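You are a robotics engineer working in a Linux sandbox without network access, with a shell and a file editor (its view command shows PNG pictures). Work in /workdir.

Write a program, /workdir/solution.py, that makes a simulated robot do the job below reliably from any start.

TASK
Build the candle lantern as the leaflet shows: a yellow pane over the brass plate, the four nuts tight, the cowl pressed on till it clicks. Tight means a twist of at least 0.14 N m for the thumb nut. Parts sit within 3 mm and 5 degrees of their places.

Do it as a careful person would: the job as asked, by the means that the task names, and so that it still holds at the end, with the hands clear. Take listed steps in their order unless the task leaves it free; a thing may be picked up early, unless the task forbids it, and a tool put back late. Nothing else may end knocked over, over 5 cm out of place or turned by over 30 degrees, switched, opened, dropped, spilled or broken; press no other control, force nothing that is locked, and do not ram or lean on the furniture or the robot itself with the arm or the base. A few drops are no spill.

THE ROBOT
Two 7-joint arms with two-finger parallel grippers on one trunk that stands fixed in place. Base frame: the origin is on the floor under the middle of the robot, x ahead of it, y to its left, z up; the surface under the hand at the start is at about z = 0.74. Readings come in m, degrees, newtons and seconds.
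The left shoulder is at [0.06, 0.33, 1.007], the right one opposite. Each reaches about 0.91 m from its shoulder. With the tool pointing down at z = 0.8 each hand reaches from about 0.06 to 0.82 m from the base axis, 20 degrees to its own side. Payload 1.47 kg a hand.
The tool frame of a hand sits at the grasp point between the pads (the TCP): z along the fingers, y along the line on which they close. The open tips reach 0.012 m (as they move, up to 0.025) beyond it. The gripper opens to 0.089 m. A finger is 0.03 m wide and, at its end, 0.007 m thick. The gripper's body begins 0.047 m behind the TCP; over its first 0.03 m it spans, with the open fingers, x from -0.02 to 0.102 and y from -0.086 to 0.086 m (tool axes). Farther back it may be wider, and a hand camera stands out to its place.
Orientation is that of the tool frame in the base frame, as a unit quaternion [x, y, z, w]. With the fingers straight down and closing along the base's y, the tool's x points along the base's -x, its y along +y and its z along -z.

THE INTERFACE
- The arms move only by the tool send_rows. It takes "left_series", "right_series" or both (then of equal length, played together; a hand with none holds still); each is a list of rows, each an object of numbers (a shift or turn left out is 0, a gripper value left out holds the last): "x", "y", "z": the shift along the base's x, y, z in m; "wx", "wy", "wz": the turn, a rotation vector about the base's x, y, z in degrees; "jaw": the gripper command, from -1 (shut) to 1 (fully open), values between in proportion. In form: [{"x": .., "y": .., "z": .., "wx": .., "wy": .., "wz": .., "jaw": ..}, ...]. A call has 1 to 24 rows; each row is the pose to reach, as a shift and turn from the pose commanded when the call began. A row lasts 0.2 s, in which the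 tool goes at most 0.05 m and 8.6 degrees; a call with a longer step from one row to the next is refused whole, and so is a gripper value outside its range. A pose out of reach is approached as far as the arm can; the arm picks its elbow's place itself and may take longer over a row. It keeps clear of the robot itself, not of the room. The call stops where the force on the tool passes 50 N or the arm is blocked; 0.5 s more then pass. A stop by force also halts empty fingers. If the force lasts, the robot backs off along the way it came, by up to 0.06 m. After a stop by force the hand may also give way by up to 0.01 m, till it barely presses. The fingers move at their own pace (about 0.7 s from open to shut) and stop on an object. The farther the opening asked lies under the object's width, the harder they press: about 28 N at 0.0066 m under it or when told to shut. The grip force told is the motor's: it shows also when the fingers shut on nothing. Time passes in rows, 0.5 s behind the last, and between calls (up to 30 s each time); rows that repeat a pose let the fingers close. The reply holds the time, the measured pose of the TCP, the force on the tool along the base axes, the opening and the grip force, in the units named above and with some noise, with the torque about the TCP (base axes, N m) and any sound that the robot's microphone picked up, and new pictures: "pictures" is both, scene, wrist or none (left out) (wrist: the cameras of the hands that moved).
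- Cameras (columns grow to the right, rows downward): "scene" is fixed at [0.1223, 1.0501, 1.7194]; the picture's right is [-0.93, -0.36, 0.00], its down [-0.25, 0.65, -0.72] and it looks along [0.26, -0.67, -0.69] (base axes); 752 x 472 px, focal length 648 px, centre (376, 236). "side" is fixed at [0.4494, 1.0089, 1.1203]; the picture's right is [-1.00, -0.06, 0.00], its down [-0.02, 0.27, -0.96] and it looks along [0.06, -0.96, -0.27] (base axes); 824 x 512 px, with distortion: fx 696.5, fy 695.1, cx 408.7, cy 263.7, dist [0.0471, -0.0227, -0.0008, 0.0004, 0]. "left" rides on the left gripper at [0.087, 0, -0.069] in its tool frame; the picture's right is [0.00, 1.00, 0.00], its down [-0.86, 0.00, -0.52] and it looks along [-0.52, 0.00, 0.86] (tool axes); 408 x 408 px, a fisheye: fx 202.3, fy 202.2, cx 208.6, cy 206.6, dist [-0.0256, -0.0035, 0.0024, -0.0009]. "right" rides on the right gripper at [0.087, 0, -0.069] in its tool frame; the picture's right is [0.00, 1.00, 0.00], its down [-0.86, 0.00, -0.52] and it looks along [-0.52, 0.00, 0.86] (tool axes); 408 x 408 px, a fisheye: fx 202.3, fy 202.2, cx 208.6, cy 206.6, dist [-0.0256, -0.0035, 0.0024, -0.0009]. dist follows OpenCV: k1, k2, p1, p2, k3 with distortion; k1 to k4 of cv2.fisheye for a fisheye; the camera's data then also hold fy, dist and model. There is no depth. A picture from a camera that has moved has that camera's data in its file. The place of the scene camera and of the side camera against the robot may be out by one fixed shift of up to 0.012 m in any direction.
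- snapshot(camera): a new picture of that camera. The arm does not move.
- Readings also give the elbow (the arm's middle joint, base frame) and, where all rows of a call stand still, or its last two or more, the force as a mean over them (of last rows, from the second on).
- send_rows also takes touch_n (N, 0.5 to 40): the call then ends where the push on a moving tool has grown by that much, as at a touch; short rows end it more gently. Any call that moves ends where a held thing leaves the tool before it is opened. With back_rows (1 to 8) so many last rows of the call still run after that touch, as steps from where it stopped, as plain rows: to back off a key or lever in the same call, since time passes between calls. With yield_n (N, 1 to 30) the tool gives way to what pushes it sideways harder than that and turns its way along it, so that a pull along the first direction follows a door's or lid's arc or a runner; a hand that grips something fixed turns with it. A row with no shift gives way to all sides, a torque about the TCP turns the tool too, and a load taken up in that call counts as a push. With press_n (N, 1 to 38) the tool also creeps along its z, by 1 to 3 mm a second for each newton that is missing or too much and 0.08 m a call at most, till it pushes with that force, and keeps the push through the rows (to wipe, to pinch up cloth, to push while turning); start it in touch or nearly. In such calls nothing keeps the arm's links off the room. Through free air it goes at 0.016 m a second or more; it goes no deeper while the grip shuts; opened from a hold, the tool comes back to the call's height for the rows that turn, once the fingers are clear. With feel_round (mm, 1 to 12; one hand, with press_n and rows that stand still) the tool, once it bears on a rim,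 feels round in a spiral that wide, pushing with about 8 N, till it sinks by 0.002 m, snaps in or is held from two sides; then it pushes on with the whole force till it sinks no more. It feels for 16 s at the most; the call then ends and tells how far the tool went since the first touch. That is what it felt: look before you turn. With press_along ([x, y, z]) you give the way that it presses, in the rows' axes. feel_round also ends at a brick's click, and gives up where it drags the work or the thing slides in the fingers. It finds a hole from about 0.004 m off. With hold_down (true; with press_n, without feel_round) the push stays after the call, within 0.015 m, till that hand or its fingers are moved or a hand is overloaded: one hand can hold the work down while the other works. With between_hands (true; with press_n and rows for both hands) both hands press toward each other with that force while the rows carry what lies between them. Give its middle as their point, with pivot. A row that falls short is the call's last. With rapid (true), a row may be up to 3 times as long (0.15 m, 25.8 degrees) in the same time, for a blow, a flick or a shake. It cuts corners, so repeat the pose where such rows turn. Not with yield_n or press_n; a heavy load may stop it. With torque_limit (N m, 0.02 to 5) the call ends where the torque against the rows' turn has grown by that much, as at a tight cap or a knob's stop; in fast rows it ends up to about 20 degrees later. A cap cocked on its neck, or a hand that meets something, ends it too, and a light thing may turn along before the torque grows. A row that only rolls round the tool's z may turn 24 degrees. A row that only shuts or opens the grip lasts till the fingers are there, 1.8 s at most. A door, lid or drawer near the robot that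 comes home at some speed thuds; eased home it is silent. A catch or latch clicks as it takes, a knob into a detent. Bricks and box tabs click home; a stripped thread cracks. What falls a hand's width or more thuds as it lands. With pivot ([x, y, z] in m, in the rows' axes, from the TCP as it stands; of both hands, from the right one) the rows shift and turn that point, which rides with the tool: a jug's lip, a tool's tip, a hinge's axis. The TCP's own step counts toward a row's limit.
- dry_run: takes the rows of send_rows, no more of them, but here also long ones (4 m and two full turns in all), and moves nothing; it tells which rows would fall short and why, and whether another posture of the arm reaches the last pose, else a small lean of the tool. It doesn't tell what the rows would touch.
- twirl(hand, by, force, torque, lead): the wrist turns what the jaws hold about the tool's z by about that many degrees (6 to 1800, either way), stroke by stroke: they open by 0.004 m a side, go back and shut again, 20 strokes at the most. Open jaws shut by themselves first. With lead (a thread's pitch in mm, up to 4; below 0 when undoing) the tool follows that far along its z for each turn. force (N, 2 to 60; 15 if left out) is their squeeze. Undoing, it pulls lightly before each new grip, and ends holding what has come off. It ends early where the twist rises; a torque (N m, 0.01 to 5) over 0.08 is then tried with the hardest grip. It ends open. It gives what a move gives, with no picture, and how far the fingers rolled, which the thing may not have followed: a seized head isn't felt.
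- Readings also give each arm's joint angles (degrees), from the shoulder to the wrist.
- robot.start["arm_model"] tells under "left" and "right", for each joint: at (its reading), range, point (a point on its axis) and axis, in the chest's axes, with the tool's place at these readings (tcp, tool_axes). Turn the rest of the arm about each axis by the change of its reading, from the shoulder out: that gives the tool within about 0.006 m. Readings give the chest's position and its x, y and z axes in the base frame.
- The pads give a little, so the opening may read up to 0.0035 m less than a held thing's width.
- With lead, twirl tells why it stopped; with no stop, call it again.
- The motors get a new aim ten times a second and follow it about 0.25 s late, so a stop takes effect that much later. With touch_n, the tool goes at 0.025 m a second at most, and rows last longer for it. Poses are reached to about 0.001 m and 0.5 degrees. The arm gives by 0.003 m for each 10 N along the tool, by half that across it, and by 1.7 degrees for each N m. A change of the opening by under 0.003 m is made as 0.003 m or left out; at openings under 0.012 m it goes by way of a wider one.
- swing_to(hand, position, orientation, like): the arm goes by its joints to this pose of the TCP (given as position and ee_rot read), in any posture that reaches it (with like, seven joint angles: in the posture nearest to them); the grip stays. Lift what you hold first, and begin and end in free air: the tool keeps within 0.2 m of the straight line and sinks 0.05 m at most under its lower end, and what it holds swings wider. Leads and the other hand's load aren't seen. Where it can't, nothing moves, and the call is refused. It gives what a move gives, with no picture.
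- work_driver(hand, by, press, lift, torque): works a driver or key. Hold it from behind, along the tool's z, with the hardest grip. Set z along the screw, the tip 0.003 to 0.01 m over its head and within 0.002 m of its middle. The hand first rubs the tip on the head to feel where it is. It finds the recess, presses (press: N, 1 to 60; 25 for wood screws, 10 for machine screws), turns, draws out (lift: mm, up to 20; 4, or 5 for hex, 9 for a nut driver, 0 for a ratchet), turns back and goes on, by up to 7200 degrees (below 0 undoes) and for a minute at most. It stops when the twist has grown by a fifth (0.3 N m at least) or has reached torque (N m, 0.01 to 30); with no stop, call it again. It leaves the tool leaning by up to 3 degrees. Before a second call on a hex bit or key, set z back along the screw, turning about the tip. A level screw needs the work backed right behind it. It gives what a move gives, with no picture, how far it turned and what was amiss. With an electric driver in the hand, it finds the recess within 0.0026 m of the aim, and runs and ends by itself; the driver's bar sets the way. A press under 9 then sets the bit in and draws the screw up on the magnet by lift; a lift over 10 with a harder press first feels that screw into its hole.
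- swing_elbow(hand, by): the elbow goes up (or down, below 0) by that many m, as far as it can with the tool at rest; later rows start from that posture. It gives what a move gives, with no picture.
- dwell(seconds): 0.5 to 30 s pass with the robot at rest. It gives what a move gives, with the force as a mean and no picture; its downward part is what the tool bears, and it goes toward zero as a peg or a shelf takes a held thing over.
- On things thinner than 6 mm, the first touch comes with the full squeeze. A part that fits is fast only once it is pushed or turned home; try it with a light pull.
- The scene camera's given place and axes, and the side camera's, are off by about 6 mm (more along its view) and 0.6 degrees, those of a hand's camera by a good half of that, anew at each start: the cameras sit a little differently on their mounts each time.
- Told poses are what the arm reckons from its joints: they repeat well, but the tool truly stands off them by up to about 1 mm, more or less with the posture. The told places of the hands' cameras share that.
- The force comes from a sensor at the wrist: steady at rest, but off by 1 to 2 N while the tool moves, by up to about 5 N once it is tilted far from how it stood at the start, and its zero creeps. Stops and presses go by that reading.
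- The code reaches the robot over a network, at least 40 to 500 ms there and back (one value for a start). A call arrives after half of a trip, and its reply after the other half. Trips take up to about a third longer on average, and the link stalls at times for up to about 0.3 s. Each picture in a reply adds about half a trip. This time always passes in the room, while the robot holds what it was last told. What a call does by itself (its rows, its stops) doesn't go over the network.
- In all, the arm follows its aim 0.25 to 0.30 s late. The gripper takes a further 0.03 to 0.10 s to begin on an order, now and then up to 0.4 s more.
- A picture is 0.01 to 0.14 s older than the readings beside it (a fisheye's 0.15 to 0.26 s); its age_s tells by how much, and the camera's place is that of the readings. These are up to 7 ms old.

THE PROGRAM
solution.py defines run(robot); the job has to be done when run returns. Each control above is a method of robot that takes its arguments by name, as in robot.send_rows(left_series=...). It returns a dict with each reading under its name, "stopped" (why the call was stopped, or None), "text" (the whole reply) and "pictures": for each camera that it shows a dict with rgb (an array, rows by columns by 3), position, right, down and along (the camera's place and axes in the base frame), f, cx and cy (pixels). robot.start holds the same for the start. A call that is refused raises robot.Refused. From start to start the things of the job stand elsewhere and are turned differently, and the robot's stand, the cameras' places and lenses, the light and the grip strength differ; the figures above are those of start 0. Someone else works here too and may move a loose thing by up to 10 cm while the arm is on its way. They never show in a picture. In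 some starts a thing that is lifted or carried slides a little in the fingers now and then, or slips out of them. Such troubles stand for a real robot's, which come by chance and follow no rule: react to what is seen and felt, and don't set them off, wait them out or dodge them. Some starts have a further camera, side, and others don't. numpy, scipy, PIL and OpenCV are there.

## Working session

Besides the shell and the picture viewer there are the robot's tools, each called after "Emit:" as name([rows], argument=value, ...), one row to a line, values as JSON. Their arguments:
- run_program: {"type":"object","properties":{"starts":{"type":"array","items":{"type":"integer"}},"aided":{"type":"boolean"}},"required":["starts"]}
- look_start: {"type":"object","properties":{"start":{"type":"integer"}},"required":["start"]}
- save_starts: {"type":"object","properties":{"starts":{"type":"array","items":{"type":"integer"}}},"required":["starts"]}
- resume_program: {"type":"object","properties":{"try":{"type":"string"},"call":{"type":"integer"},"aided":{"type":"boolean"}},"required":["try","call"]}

Start 0 reads:
t: 0.0
left_position: [0.3913, 0.3644, 1.0743]
left_ee_rot: [0.001, 1.0, 0.002, -0.001]
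left_contact_force: [0.0, 0.0, 0.0]
left_wrist_torque: [0.0, 0.0, 0.0]
left_finger_gap: 0.0888
left_finger_force: 0.0
left_joint angles: [-42.0, -32.7, 26.7, 125.5, 13.9, 84.5, 159.5]
left_elbow: [-0.0119, 0.2331, 1.2789]
right_position: [0.4627, -0.0139, 1.0285]
right_ee_rot: [0.0, 1.0, -0.001, 0.001]
right_contact_force: [0.0, 0.0, 0.0]
right_wrist_torque: [0.0, 0.0, 0.0]
right_finger_gap: 0.0888
right_finger_force: 0.1
right_joint angles: [24.6, 6.6, 14.4, 99.1, -1.8, 74.5, -140.5]
right_elbow: [0.131, -0.2828, 1.292]
chest position: [0.0001, 0.0001, 1.007]
chest axes: [[1.0, 0.0, 0.0], [0.0, 1.0, 0.0], [0.0, 0.0, 1.0]]
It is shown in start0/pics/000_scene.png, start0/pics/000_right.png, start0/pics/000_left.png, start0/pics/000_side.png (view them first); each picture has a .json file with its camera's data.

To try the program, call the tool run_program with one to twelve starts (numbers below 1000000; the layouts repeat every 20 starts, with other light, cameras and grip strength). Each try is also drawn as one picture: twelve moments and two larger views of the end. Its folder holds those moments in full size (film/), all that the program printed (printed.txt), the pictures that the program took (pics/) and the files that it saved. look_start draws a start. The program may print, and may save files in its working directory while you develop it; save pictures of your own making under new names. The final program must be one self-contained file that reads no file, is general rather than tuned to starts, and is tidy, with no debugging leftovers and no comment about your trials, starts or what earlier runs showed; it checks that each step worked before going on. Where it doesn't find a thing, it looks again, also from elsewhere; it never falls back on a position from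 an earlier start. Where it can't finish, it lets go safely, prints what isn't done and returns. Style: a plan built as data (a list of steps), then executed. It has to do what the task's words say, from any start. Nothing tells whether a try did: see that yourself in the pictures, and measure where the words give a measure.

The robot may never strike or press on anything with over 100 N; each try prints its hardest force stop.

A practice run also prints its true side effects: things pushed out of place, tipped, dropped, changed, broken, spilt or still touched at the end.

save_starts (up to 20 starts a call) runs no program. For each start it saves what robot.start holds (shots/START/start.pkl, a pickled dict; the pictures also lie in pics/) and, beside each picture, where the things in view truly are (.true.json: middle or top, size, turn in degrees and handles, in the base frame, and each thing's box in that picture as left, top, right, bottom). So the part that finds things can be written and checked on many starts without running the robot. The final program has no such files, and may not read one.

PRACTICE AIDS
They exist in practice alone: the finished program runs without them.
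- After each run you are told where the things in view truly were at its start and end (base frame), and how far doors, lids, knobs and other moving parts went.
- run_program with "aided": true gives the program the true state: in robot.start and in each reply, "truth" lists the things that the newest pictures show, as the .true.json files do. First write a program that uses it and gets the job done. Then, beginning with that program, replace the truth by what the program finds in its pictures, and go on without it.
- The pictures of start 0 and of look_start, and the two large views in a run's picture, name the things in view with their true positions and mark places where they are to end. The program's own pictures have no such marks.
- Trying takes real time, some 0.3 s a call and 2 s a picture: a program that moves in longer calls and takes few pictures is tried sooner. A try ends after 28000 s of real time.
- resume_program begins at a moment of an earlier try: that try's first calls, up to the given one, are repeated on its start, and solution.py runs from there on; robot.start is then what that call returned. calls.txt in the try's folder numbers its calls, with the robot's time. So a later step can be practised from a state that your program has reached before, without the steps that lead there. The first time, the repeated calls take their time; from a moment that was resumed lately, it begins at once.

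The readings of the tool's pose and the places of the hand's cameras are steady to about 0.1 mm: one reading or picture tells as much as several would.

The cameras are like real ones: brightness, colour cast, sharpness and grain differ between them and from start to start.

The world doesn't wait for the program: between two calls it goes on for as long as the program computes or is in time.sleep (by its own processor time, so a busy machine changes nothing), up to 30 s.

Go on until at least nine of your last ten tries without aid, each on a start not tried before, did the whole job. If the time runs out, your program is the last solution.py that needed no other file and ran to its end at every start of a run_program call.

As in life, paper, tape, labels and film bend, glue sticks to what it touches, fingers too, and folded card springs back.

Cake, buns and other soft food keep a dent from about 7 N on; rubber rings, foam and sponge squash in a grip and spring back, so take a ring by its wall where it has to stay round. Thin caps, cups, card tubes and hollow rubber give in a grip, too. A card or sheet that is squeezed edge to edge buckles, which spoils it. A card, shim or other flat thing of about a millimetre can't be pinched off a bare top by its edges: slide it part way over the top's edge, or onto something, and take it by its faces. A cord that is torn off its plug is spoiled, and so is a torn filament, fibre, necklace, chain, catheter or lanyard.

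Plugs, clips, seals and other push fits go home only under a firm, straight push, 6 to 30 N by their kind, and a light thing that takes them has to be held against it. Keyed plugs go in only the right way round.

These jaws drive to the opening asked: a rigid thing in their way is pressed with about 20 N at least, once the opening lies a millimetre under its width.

```bash
cd /workdir; ls -laR . | head -60; cat start0/pics/*.json; nproc; free -g; python3 -c "import cv2, scipy, numpy, sys; print(cv2.__version__, scipy.__version__, numpy.__version__, sys.version)"
```

```text
.:
total 16
drwxr-xr-x  4 agent agent 4096 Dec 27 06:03 .
drwxr-xr-x 22 root  root  4096 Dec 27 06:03 ..
drwxr-xr-x  2 agent agent 4096 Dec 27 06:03 pics
drwxr-xr-x  3 agent agent 4096 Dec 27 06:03 start0

./pics:
total 8
drwxr-xr-x 2 agent agent 4096 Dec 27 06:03 .
drwxr-xr-x 4 agent agent 4096 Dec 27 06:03 ..

./start0:
total 12
drwxr-xr-x 3 agent agent 4096 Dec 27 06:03 .
drwxr-xr-x 4 agent agent 4096 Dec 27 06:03 ..
drwxr-xr-x 2 agent agent 4096 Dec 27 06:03 pics

./start0/pics:
total 1660
drwxr-xr-x 2 agent agent   4096 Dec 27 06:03 .
drwxr-xr-x 3 agent agent   4096 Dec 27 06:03 ..
-rw-r--r-- 1 agent agent    272 Jan  1  1970 000_left.json
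-rw-r--r-- 1 agent agent 246500 Jan  1  1970 000_left.png
-rw-r--r-- 1 agent agent    274 Jan  1  1970 000_right.json
-rw-r--r-- 1 agent agent 237249 Jan  1  1970 000_right.png
-rw-r--r-- 1 agent agent    197 Jan  1  1970 000_scene.json
-rw-r--r-- 1 agent agent 513962 Jan  1  1970 000_scene.png
-rw-r--r-- 1 agent agent    277 Jan  1  1970 000_side.json
-rw-r--r-- 1 agent agent 669364 Jan  1  1970 000_side.png
{"position": [0.3051, 0.364, 1.1434], "right": [0.0015, 1.0, 0.0028], "down": [0.8569, -0.0028, 0.5154], "along": [0.5154, 0.0017, -0.8569], "f": 202.3, "cx": 208.6, "cy": 206.6, "fy": 202.2, "dist": [-0.0256, -0.0035, 0.0024, -0.0009], "model": "fisheye", "age_s": 0.185}{"position": [0.3755, -0.0144, 1.0978], "right": [0.0004, 1.0, -0.0021], "down": [0.8551, 0.0007, 0.5184], "along": [0.5184, -0.002, -0.8551], "f": 202.3, "cx": 208.6, "cy": 206.6, "fy": 202.2, "dist": [-0.0256, -0.0035, 0.0024, -0.0009], "model": "fisheye", "age_s": 0.227}{"position": [0.1223, 1.0501, 1.7194], "right": [-0.9332, -0.3592, 0.0], "down": [-0.249, 0.647, -0.7207], "along": [0.2589, -0.6726, -0.6932], "f": 648.4, "cx": 376.0, "cy": 236.0, "age_s": 0.055}{"position": [0.4494, 1.0089, 1.1203], "right": [-0.9981, -0.0614, 0.0], "down": [-0.0167, 0.272, -0.9622], "along": [0.0591, -0.9603, -0.2725], "f": 696.5, "cx": 408.7, "cy": 263.7, "fy": 695.1, "dist": [0.0471, -0.0227, -0.0008, 0.0004, 0], "model": "radial", "age_s": 0.077}2
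               total        used        free      shared  buff/cache   available
Mem:               3           0           3           0           0           3
Swap:              0           0           0
4.12.0 1.16.1 2.3.5 3.13.15 (main, Aug  5 2026, 12:25:43) [GCC 15.3.0]
```

View /workdir/start0/pics/000_scene.png

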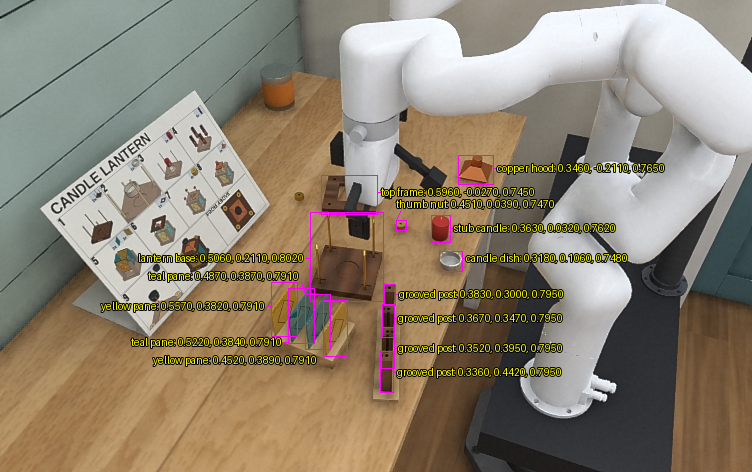

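View /workdir/start0/pics/000_right.png

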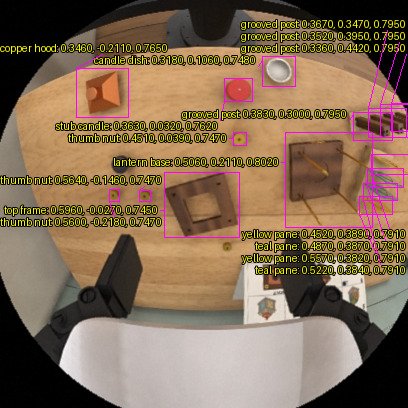

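View /workdir/start0/pics/000_left.png

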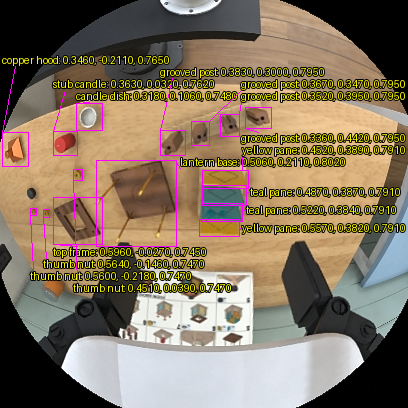

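View /workdir/start0/pics/000_side.png

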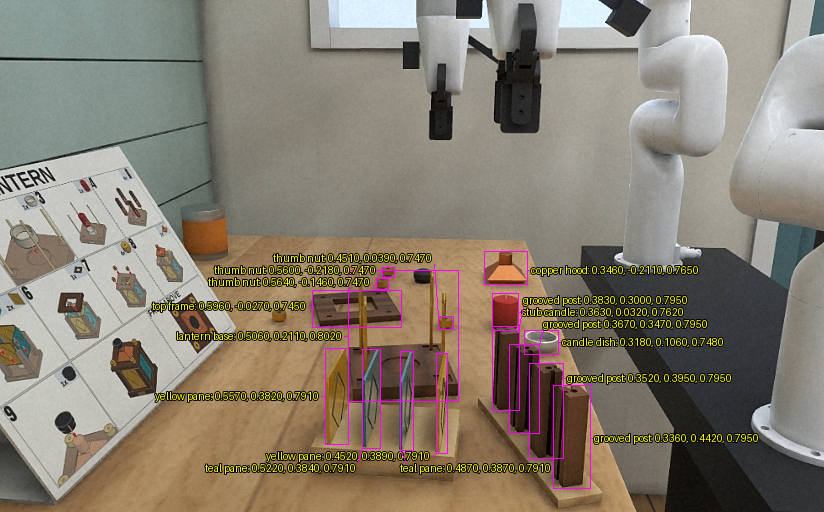

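Emit:
save_starts(starts=[0,1,2,3,4,5,6,7,8,9,10,11,12,13,14,15,16,17,18,19])

```text
shots/0: start.pkl, pics/000_scene.true.json, pics/000_right.true.json, pics/000_left.true.json, pics/000_side.true.json
shots/1: start.pkl, pics/000_scene.true.json, pics/000_right.true.json, pics/000_left.true.json, pics/000_side.true.json
shots/2: start.pkl, pics/000_scene.true.json, pics/000_right.true.json, pics/000_left.true.json, pics/000_side.true.json
shots/3: start.pkl, pics/000_scene.true.json, pics/000_right.true.json, pics/000_left.true.json, pics/000_side.true.json
shots/4: start.pkl, pics/000_scene.true.json, pics/000_right.true.json, pics/000_left.true.json, pics/000_side.true.json
shots/5: start.pkl, pics/000_scene.true.json, pics/000_right.true.json, pics/000_left.true.json, pics/000_side.true.json
shots/6: start.pkl, pics/000_scene.true.json, pics/000_right.true.json, pics/000_left.true.json, pics/000_side.true.json
shots/7: start.pkl, pics/000_scene.true.json, pics/000_right.true.json, pics/000_left.true.json, pics/000_side.true.json
shots/8: start.pkl, pics/000_scene.true.json, pics/000_right.true.json, pics/000_left.true.json, pics/000_side.true.json
shots/9: start.pkl, pics/000_scene.true.json, pics/000_right.true.json, pics/000_left.true.json, pics/000_side.true.json
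shots/10: start.pkl, pics/000_scene.true.json, pics/000_right.true.json, pics/000_left.true.json, pics/000_side.true.json
shots/11: start.pkl, pics/000_scene.true.json, pics/000_right.true.json, pics/000_left.true.json, pics/000_side.true.json
shots/12: start.pkl, pics/000_scene.true.json, pics/000_right.true.json, pics/000_left.true.json, pics/000_side.true.json
shots/13: start.pkl, pics/000_scene.true.json, pics/000_right.true.json, pics/000_left.true.json, pics/000_side.true.json
shots/14: start.pkl, pics/000_scene.true.json, pics/000_right.true.json, pics/000_left.true.json, pics/000_side.true.json
shots/15: start.pkl, pics/000_scene.true.json, pics/000_right.true.json, pics/000_left.true.json, pics/000_side.true.json
shots/16: start.pkl, pics/000_scene.true.json, pics/000_right.true.json, pics/000_left.true.json, pics/000_side.true.json
shots/17: start.pkl, pics/000_scene.true.json, pics/000_right.true.json, pics/000_left.true.json, pics/000_side.true.json
shots/18: start.pkl, pics/000_scene.true.json, pics/000_right.true.json, pics/000_left.true.json, pics/000_side.true.json
shots/19: start.pkl, pics/000_scene.true.json, pics/000_right.true.json, pics/000_left.true.json, pics/000_side.true.json
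```

```bash
cd /workdir; ls shots/0 shots/0/pics; for f in shots/0/pics/*.true.json; do echo $f; cat $f; echo; done; python3 -c "
import pickle
d=pickle.load(open('shots/0/start.pkl','rb'))
for k,v in d.items():
    if k=='pictures':
        for c,p in v.items(): print(c,{a:(b if a!='rgb' else b.shape) for a,b in p.items()})
    else: print(k,repr(v))
"
```

```text
shots/0:
pics
start.pkl

shots/0/pics:
000_left.json
000_left.png
000_left.true.json
000_right.json
000_right.png
000_right.true.json
000_scene.json
000_scene.png
000_scene.true.json
000_side.json
000_side.png
000_side.true.json
shots/0/pics/000_left.true.json
{"time_s": 0.0, "things": [{"name": "lantern base", "centre": [0.506, 0.211, 0.802], "size": [0.124, 0.124, 0.123], "yaw": -80.0, "tilt": 0, "foot_top_z": [0.74, 0.863], "box": [96, 160, 176, 246]}, {"name": "candle dish", "centre": [0.318, 0.106, 0.748], "size": [0.046, 0.046, 0.016], "yaw": 151.0, "tilt": 0, "foot_top_z": [0.74, 0.756], "box": [76, 103, 102, 130]}, {"name": "stub candle", "centre": [0.363, 0.032, 0.762], "size": [0.038, 0.038, 0.045], "yaw": 137.0, "tilt": 0, "foot_top_z": [0.74, 0.785], "box": [53, 131, 77, 155]}, {"name": "grooved post", "centre": [0.336, 0.442, 0.795], "size": [0.02, 0.02, 0.09], "yaw": -72.0, "tilt": 0, "foot_top_z": [0.75, 0.84], "box": [245, 107, 271, 128]}, {"name": "yellow pane", "centre": [0.452, 0.389, 0.791], "size": [0.079, 0.003, 0.086], "yaw": -94.0, "tilt": 0, "foot_top_z": [0.748, 0.834], "box": [202, 170, 248, 188]}, {"name": "grooved post", "centre": [0.352, 0.395, 0.795], "size": [0.02, 0.02, 0.09], "yaw": 108.0, "tilt": 0, "foot_top_z": [0.75, 0.84], "box": [220, 114, 239, 136]}, {"name": "teal pane", "centre": [0.487, 0.387, 0.791], "size": [0.079, 0.003, 0.086], "yaw": -94.0, "tilt": 0, "foot_top_z":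 [0.748, 0.834], "box": [202, 185, 246, 205]}, {"name": "grooved post", "centre": [0.367, 0.347, 0.795], "size": [0.02, 0.02, 0.09], "yaw": 18.0, "tilt": 0, "foot_top_z": [0.75, 0.84], "box": [191, 121, 209, 145]}, {"name": "yellow pane", "centre": [0.557, 0.382, 0.791], "size": [0.079, 0.003, 0.086], "yaw": -94.0, "tilt": 0, "foot_top_z": [0.748, 0.834], "box": [199, 219, 239, 236]}, {"name": "grooved post", "centre": [0.383, 0.3, 0.795], "size": [0.02, 0.02, 0.09], "yaw": -72.0, "tilt": 0, "foot_top_z": [0.75, 0.84], "box": [160, 130, 185, 155]}, {"name": "teal pane", "centre": [0.522, 0.384, 0.791], "size": [0.079, 0.003, 0.086], "yaw": -94.0, "tilt": 0, "foot_top_z": [0.748, 0.834], "box": [201, 203, 242, 221]}, {"name": "top frame", "centre": [0.596, -0.027, 0.745], "size": [0.124, 0.124, 0.01], "yaw": -164.0, "tilt": 0, "foot_top_z": [0.74, 0.75], "box": [53, 197, 102, 244]}, {"name": "copper hood", "centre": [0.346, -0.211, 0.765], "size": [0.07, 0.07, 0.05], "yaw": 93.0, "tilt": 0, "foot_top_z": [0.74, 0.79], "box": [2, 132, 28, 166]}, {"name": "thumb nut", "centre": [0.564, -0.146, 0.747], "size": [0.022, 0.022, 0.014], "yaw": 83.0, "tilt": 0, "foot_top_z": [0.74, 0.754], "box": [43, 209, 49, 217]}, {"name": "thumb nut", "centre": [0.56, -0.218, 0.747], "size": [0.022, 0.022, 0.014], "yaw": -64.0, "tilt": 0, "foot_top_z": [0.74, 0.754], "box": [30, 208, 36, 215]}, {"name": "thumb nut", "centre": [0.451, 0.039, 0.747], "size": [0.022, 0.022, 0.014], "yaw": -175.0, "tilt": 0, "foot_top_z": [0.74, 0.754], "box": [73, 169, 82, 180]}]}
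shots/0/pics/000_right.true.json
{"time_s": 0.0, "things": [{"name": "lantern base", "centre": [0.506, 0.211, 0.802], "size": [0.124, 0.124, 0.123], "yaw": -80.0, "tilt": 0, "foot_top_z": [0.74, 0.863], "box": [285, 132, 372, 227]}, {"name": "candle dish", "centre": [0.318, 0.106, 0.748], "size": [0.046, 0.046, 0.016], "yaw": 151.0, "tilt": 0, "foot_top_z": [0.74, 0.756], "box": [262, 56, 295, 86]}, {"name": "stub candle", "centre": [0.363, 0.032, 0.762], "size": [0.038, 0.038, 0.045], "yaw": 137.0, "tilt": 0, "foot_top_z": [0.74, 0.785], "box": [224, 78, 252, 101]}, {"name": "grooved post", "centre": [0.336, 0.442, 0.795], "size": [0.02, 0.02, 0.09], "yaw": -72.0, "tilt": 0, "foot_top_z": [0.75, 0.84], "box": [391, 103, 421, 131]}, {"name": "yellow pane", "centre": [0.452, 0.389, 0.791], "size": [0.079, 0.003, 0.086], "yaw": -94.0, "tilt": 0, "foot_top_z": [0.748, 0.834], "box": [371, 154, 408, 174]}, {"name": "grooved post", "centre": [0.352, 0.395, 0.795], "size": [0.02, 0.02, 0.09], "yaw": 108.0, "tilt": 0, "foot_top_z": [0.75, 0.84], "box": [380, 104, 418, 137]}, {"name": "teal pane", "centre": [0.487, 0.387, 0.791], "size": [0.079, 0.003, 0.086], "yaw": -94.0, "tilt": 0, "foot_top_z": [0.748, 0.834], "box": [367, 168, 403, 187]}, {"name": "grooved post", "centre": [0.367, 0.347, 0.795], "size": [0.02, 0.02, 0.09], "yaw": 18.0, "tilt": 0, "foot_top_z": [0.75, 0.84], "box": [368, 108, 406, 137]}, {"name": "yellow pane", "centre": [0.557, 0.382, 0.791], "size": [0.079, 0.003, 0.086], "yaw": -94.0, "tilt": 0, "foot_top_z": [0.748, 0.834], "box": [359, 196, 392, 214]}, {"name": "grooved post", "centre": [0.383, 0.3, 0.795], "size": [0.02, 0.02, 0.09], "yaw": -72.0, "tilt": 0, "foot_top_z": [0.75, 0.84], "box": [353, 112, 392, 140]}, {"name": "teal pane", "centre": [0.522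, 0.384, 0.791], "size": [0.079, 0.003, 0.086], "yaw": -94.0, "tilt": 0, "foot_top_z": [0.748, 0.834], "box": [363, 183, 397, 200]}, {"name": "top frame", "centre": [0.596, -0.027, 0.745], "size": [0.124, 0.124, 0.01], "yaw": -164.0, "tilt": 0, "foot_top_z": [0.74, 0.75], "box": [164, 172, 239, 237]}, {"name": "copper hood", "centre": [0.346, -0.211, 0.765], "size": [0.07, 0.07, 0.05], "yaw": 93.0, "tilt": 0, "foot_top_z": [0.74, 0.79], "box": [76, 68, 128, 117]}, {"name": "thumb nut", "centre": [0.564, -0.146, 0.747], "size": [0.022, 0.022, 0.014], "yaw": 83.0, "tilt": 0, "foot_top_z": [0.74, 0.754], "box": [139, 190, 150, 201]}, {"name": "thumb nut", "centre": [0.56, -0.218, 0.747], "size": [0.022, 0.022, 0.014], "yaw": -64.0, "tilt": 0, "foot_top_z": [0.74, 0.754], "box": [109, 189, 119, 201]}, {"name": "thumb nut", "centre": [0.451, 0.039, 0.747], "size": [0.022, 0.022, 0.014], "yaw": -175.0, "tilt": 0, "foot_top_z": [0.74, 0.754], "box": [233, 132, 246, 145]}]}
shots/0/pics/000_scene.true.json
{"time_s": 0.0, "things": [{"name": "lantern base", "centre": [0.506, 0.211, 0.802], "size": [0.124, 0.124, 0.123], "yaw": -80.0, "tilt": 0, "foot_top_z": [0.74, 0.863], "box": [310, 212, 383, 301]}, {"name": "candle dish", "centre": [0.318, 0.106, 0.748], "size": [0.046, 0.046, 0.016], "yaw": 151.0, "tilt": 0, "foot_top_z": [0.74, 0.756], "box": [439, 251, 462, 271]}, {"name": "stub candle", "centre": [0.363, 0.032, 0.762], "size": [0.038, 0.038, 0.045], "yaw": 137.0, "tilt": 0, "foot_top_z": [0.74, 0.785], "box": [431, 215, 450, 242]}, {"name": "grooved post", "centre": [0.336, 0.442, 0.795], "size": [0.02, 0.02, 0.09], "yaw": -72.0, "tilt": 0, "foot_top_z": [0.75, 0.84], "box": [380, 351, 393, 392]}, {"name": "yellow pane", "centre": [0.452, 0.389, 0.791], "size": [0.079, 0.003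, 0.086], "yaw": -94.0, "tilt": 0, "foot_top_z": [0.748, 0.834], "box": [323, 300, 347, 356]}, {"name": "grooved post", "centre": [0.352, 0.395, 0.795], "size": [0.02, 0.02, 0.09], "yaw": 108.0, "tilt": 0, "foot_top_z": [0.75, 0.84], "box": [381, 327, 394, 368]}, {"name": "teal pane", "centre": [0.487, 0.387, 0.791], "size": [0.079, 0.003, 0.086], "yaw": -94.0, "tilt": 0, "foot_top_z": [0.748, 0.834], "box": [305, 294, 330, 349]}, {"name": "grooved post", "centre": [0.367, 0.347, 0.795], "size": [0.02, 0.02, 0.09], "yaw": 18.0, "tilt": 0, "foot_top_z": [0.75, 0.84], "box": [382, 304, 394, 337]}, {"name": "yellow pane", "centre": [0.557, 0.382, 0.791], "size": [0.079, 0.003, 0.086], "yaw": -94.0, "tilt": 0, "foot_top_z": [0.748, 0.834], "box": [271, 282, 297, 336]}, {"name": "grooved post", "centre": [0.383, 0.3, 0.795], "size": [0.02, 0.02, 0.09], "yaw": -72.0, "tilt": 0, "foot_top_z": [0.75, 0.84], "box": [384, 284, 395, 305]}, {"name": "teal pane", "centre": [0.522, 0.384, 0.791], "size": [0.079, 0.003, 0.086], "yaw": -94.0, "tilt": 0, "foot_top_z": [0.748, 0.834], "box": [288, 288, 314, 343]}, {"name": "top frame", "centre": [0.596, -0.027, 0.745], "size": [0.124, 0.124, 0.01], "yaw": -164.0, "tilt": 0, "foot_top_z": [0.74, 0.75], "box": [321, 175, 377, 214]}, {"name": "copper hood", "centre": [0.346, -0.211, 0.765], "size": [0.07, 0.07, 0.05], "yaw": 93.0, "tilt": 0, "foot_top_z": [0.74, 0.79], "box": [458, 155, 493, 184]}, {"name": "thumb nut", "centre": [0.564, -0.146, 0.747], "size": [0.022, 0.022, 0.014], "yaw": 83.0, "tilt": 0, "foot_top_z": [0.74, 0.754]}, {"name": "thumb nut", "centre": [0.56, -0.218, 0.747], "size": [0.022, 0.022, 0.014], "yaw": -64.0, "tilt": 0, "foot_top_z": [0.74, 0.754]}, {"name": "thumb nut", "centre": [0.451, 0.039, 0.747], "size": [0.022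, 0.022, 0.014], "yaw": -175.0, "tilt": 0, "foot_top_z": [0.74, 0.754], "box": [396, 220, 406, 230]}]}
shots/0/pics/000_side.true.json
{"time_s": 0.0, "things": [{"name": "lantern base", "centre": [0.506, 0.211, 0.802], "size": [0.124, 0.124, 0.123], "yaw": -80.0, "tilt": 0, "foot_top_z": [0.74, 0.863], "box": [348, 270, 458, 401]}, {"name": "candle dish", "centre": [0.318, 0.106, 0.748], "size": [0.046, 0.046, 0.016], "yaw": 151.0, "tilt": 0, "foot_top_z": [0.74, 0.756], "box": [524, 330, 558, 354]}, {"name": "stub candle", "centre": [0.363, 0.032, 0.762], "size": [0.038, 0.038, 0.045], "yaw": 137.0, "tilt": 0, "foot_top_z": [0.74, 0.785], "box": [492, 293, 518, 330]}, {"name": "grooved post", "centre": [0.336, 0.442, 0.795], "size": [0.02, 0.02, 0.09], "yaw": -72.0, "tilt": 0, "foot_top_z": [0.75, 0.84], "box": [553, 385, 590, 488]}, {"name": "yellow pane", "centre": [0.452, 0.389, 0.791], "size": [0.079, 0.003, 0.086], "yaw": -94.0, "tilt": 0, "foot_top_z": [0.748, 0.834], "box": [436, 353, 447, 453]}, {"name": "grooved post", "centre": [0.352, 0.395, 0.795], "size": [0.02, 0.02, 0.09], "yaw": 108.0, "tilt": 0, "foot_top_z": [0.75, 0.84], "box": [529, 363, 563, 458]}, {"name": "teal pane", "centre": [0.487, 0.387, 0.791], "size": [0.079, 0.003, 0.086], "yaw": -94.0, "tilt": 0, "foot_top_z": [0.748, 0.834], "box": [400, 351, 413, 450]}, {"name": "grooved post", "centre": [0.367, 0.347, 0.795], "size": [0.02, 0.02, 0.09], "yaw": 18.0, "tilt": 0, "foot_top_z": [0.75, 0.84], "box": [509, 344, 539, 433]}, {"name": "yellow pane", "centre": [0.557, 0.382, 0.791], "size": [0.079, 0.003, 0.086], "yaw": -94.0, "tilt": 0, "foot_top_z": [0.748, 0.834], "box": [325, 348, 348, 444]}, {"name": "grooved post", "centre": [0.383, 0.3, 0.795], "size": [0.02, 0.02, 0.09], "yaw": -72.0, "tilt":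 0, "foot_top_z": [0.75, 0.84], "box": [492, 326, 519, 410]}, {"name": "teal pane", "centre": [0.522, 0.384, 0.791], "size": [0.079, 0.003, 0.086], "yaw": -94.0, "tilt": 0, "foot_top_z": [0.748, 0.834], "box": [362, 349, 380, 448]}, {"name": "top frame", "centre": [0.596, -0.027, 0.745], "size": [0.124, 0.124, 0.01], "yaw": -164.0, "tilt": 0, "foot_top_z": [0.74, 0.75], "box": [312, 290, 401, 327]}, {"name": "copper hood", "centre": [0.346, -0.211, 0.765], "size": [0.07, 0.07, 0.05], "yaw": 93.0, "tilt": 0, "foot_top_z": [0.74, 0.79], "box": [484, 251, 527, 284]}, {"name": "thumb nut", "centre": [0.564, -0.146, 0.747], "size": [0.022, 0.022, 0.014], "yaw": 83.0, "tilt": 0, "foot_top_z": [0.74, 0.754], "box": [376, 278, 388, 289]}, {"name": "thumb nut", "centre": [0.56, -0.218, 0.747], "size": [0.022, 0.022, 0.014], "yaw": -64.0, "tilt": 0, "foot_top_z": [0.74, 0.754], "box": [382, 267, 394, 277]}, {"name": "thumb nut", "centre": [0.451, 0.039, 0.747], "size": [0.022, 0.022, 0.014], "yaw": -175.0, "tilt": 0, "foot_top_z": [0.74, 0.754], "box": [438, 316, 453, 329]}]}
stopped None
text 't: 0.0\nleft_position: [0.3913, 0.3644, 1.0743]\nleft_ee_rot: [0.001, 1.0, 0.002, -0.001]\nleft_contact_force: [0.0, 0.0, 0.0]\nleft_wrist_torque: [0.0, 0.0, 0.0]\nleft_finger_gap: 0.0888\nleft_finger_force: 0.0\nleft_joint angles: [-42.0, -32.7, 26.7, 125.5, 13.9, 84.5, 159.5]\nleft_elbow: [-0.0119, 0.2331, 1.2789]\nright_position: [0.4627, -0.0139, 1.0285]\nright_ee_rot: [0.0, 1.0, -0.001, 0.001]\nright_contact_force: [0.0, 0.0, 0.0]\nright_wrist_torque: [0.0, 0.0, 0.0]\nright_finger_gap: 0.0888\nright_finger_force: 0.1\nright_joint angles: [24.6, 6.6, 14.4, 99.1, -1.8, 74.5, -140.5]\nright_elbow: [0.131, -0.2828, 1.292]\nchest position: [0.0001, 0.0001, 1.007]\nchest axes: [[1.0, 0.0, 0.0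], [0.0, 1.0, 0.0], [0.0, 0.0, 1.0]]'
t 0.0
left_position [0.3913, 0.3644, 1.0743]
left_ee_rot [0.001, 1.0, 0.002, -0.001]
left_contact_force [0.0, 0.0, 0.0]
left_wrist_torque [0.0, 0.0, 0.0]
left_finger_gap 0.0888
left_finger_force 0.0
left_joint angles [-42.0, -32.7, 26.7, 125.5, 13.9, 84.5, 159.5]
left_elbow [-0.0119, 0.2331, 1.2789]
right_position [0.4627, -0.0139, 1.0285]
right_ee_rot [0.0, 1.0, -0.001, 0.001]
right_contact_force [0.0, 0.0, 0.0]
right_wrist_torque [0.0, 0.0, 0.0]
right_finger_gap 0.0888
right_finger_force 0.1
right_joint angles [24.6, 6.6, 14.4, 99.1, -1.8, 74.5, -140.5]
right_elbow [0.131, -0.2828, 1.292]
chest position [0.0001, 0.0001, 1.007]
chest axes [[1.0, 0.0, 0.0], [0.0, 1.0, 0.0], [0.0, 0.0, 1.0]]
scene {'position': array([0.1223, 1.0501, 1.7194]), 'right': array([-0.9332, -0.3592,  0.    ]), 'down': array([-0.249 ,  0.647 , -0.7207]), 'along': array([ 0.2589, -0.6726, -0.6932]), 'f': 648.4, 'cx': 376.0, 'cy': 236.0, 'age_s': 0.055, 'rgb': (472, 752, 3)}
right {'position': array([ 0.3755, -0.0144,  1.0978]), 'right': array([ 4.0e-04,  1.0e+00, -2.1e-03]), 'down': array([8.551e-01, 7.000e-04, 5.184e-01]), 'along': array([ 0.5184, -0.002 , -0.8551]), 'f': 202.3, 'cx': 208.6, 'cy': 206.6, 'fy': 202.2, 'dist': array([-0.0256, -0.0035,  0.0024, -0.0009]), 'model': 'fisheye', 'age_s': 0.227, 'rgb': (408, 408, 3)}
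left {'position': array([0.3051, 0.364 , 1.1434]), 'right': array([0.0015, 1.    , 0.0028]), 'down': array([ 0.8569, -0.0028,  0.5154]), 'along': array([ 0.5154,  0.0017, -0.8569]), 'f': 202.3, 'cx': 208.6, 'cy': 206.6, 'fy': 202.2, 'dist': array([-0.0256, -0.0035,  0.0024, -0.0009]), 'model': 'fisheye', 'age_s': 0.185, 'rgb': (408, 408, 3)}
side {'position': array([0.4494, 1.0089, 1.1203]), 'right': array([-0.9981, -0.0614,  0.    ]), 'down': array([-0.0167,  0.272 , -0.9622]), 'along': array([ 0.0591, -0.9603, -0.2725]), 'f': 696.5, 'cx': 408.7, 'cy': 263.7, 'fy': 695.1, 'dist': array([ 0.0471, -0.0227, -0.0008,  0.0004,  0.    ]), 'model': 'radial', 'age_s': 0.077, 'rgb': (512, 824, 3)}
arm_model {'left': {'at': [-42.05, -32.66, 26.7, 125.46, 13.86, 84.53, 159.45], 'range': [[-175.0, 175.0], [-116.0, 118.0], [-175.0, 175.0], [-3.0, 181.0], [-175.0, 175.0], [-95.0, 178.0], [-175.0, 175.0]], 'point': [[0.06, 0.33, 0.0], [0.06, 0.33, 0.0], [-0.0574, 0.2241, 0.2467], [-0.0123, 0.233, 0.272], [0.3204, 0.3371, 0.314], [0.3204, 0.3371, 0.314], [0.3915, 0.3641, 0.217]], 'axis': [[0.0, 0.0, -1.0], [-0.6698, 0.7426, 0.0], [0.4008, 0.3615, -0.8419], [-0.3175, 0.9167, 0.2425], [-0.9325, -0.3483, 0.0956], [-0.3495, 0.9369, 0.0041], [0.0018, -0.0037, 1.0]], 'slides': [False, False, False, False, False, False, False], 'tcp': [0.3912, 0.3646, 0.0672], 'tool_axes': [[-1.0, 0.0016, 0.0018], [0.0016, 1.0, 0.0037], [-0.0018, 0.0037, -1.0]]}, 'right': {'at': [24.64, 6.62, 14.43, 99.09, -1.83, 74.47, -140.49], 'range': [[-175.0, 175.0], [-116.0, 118.0], [-175.0, 175.0], [-3.0, 181.0], [-175.0, 175.0], [-95.0, 178.0], [-175.0, 175.0]], 'point': [[0.06, -0.33, 0.0], [0.06, -0.33, 0.0], [0.0907, -0.3159, 0.291], [0.1312, -0.283, 0.2852], [0.4035, -0.062, 0.2683], [0.4035, -0.062, 0.2683], [0.4624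, -0.0138, 0.1714]], 'axis': [[0.0, 0.0, 1.0], [-0.4169, 0.9089, 0.0], [0.1048, 0.0481, 0.9933], [-0.6288, 0.7771, 0.0287], [0.7443, 0.6121, -0.2671], [-0.6356, 0.772, -0.002], [0.0017, -0.0012, -1.0]], 'slides': [False, False, False, False, False, False, False], 'tcp': [0.4626, -0.0139, 0.0216], 'tool_axes': [[-1.0, 0.0008, -0.0017], [0.0008, 1.0, -0.0012], [0.0017, -0.0012, -1.0]]}}
```

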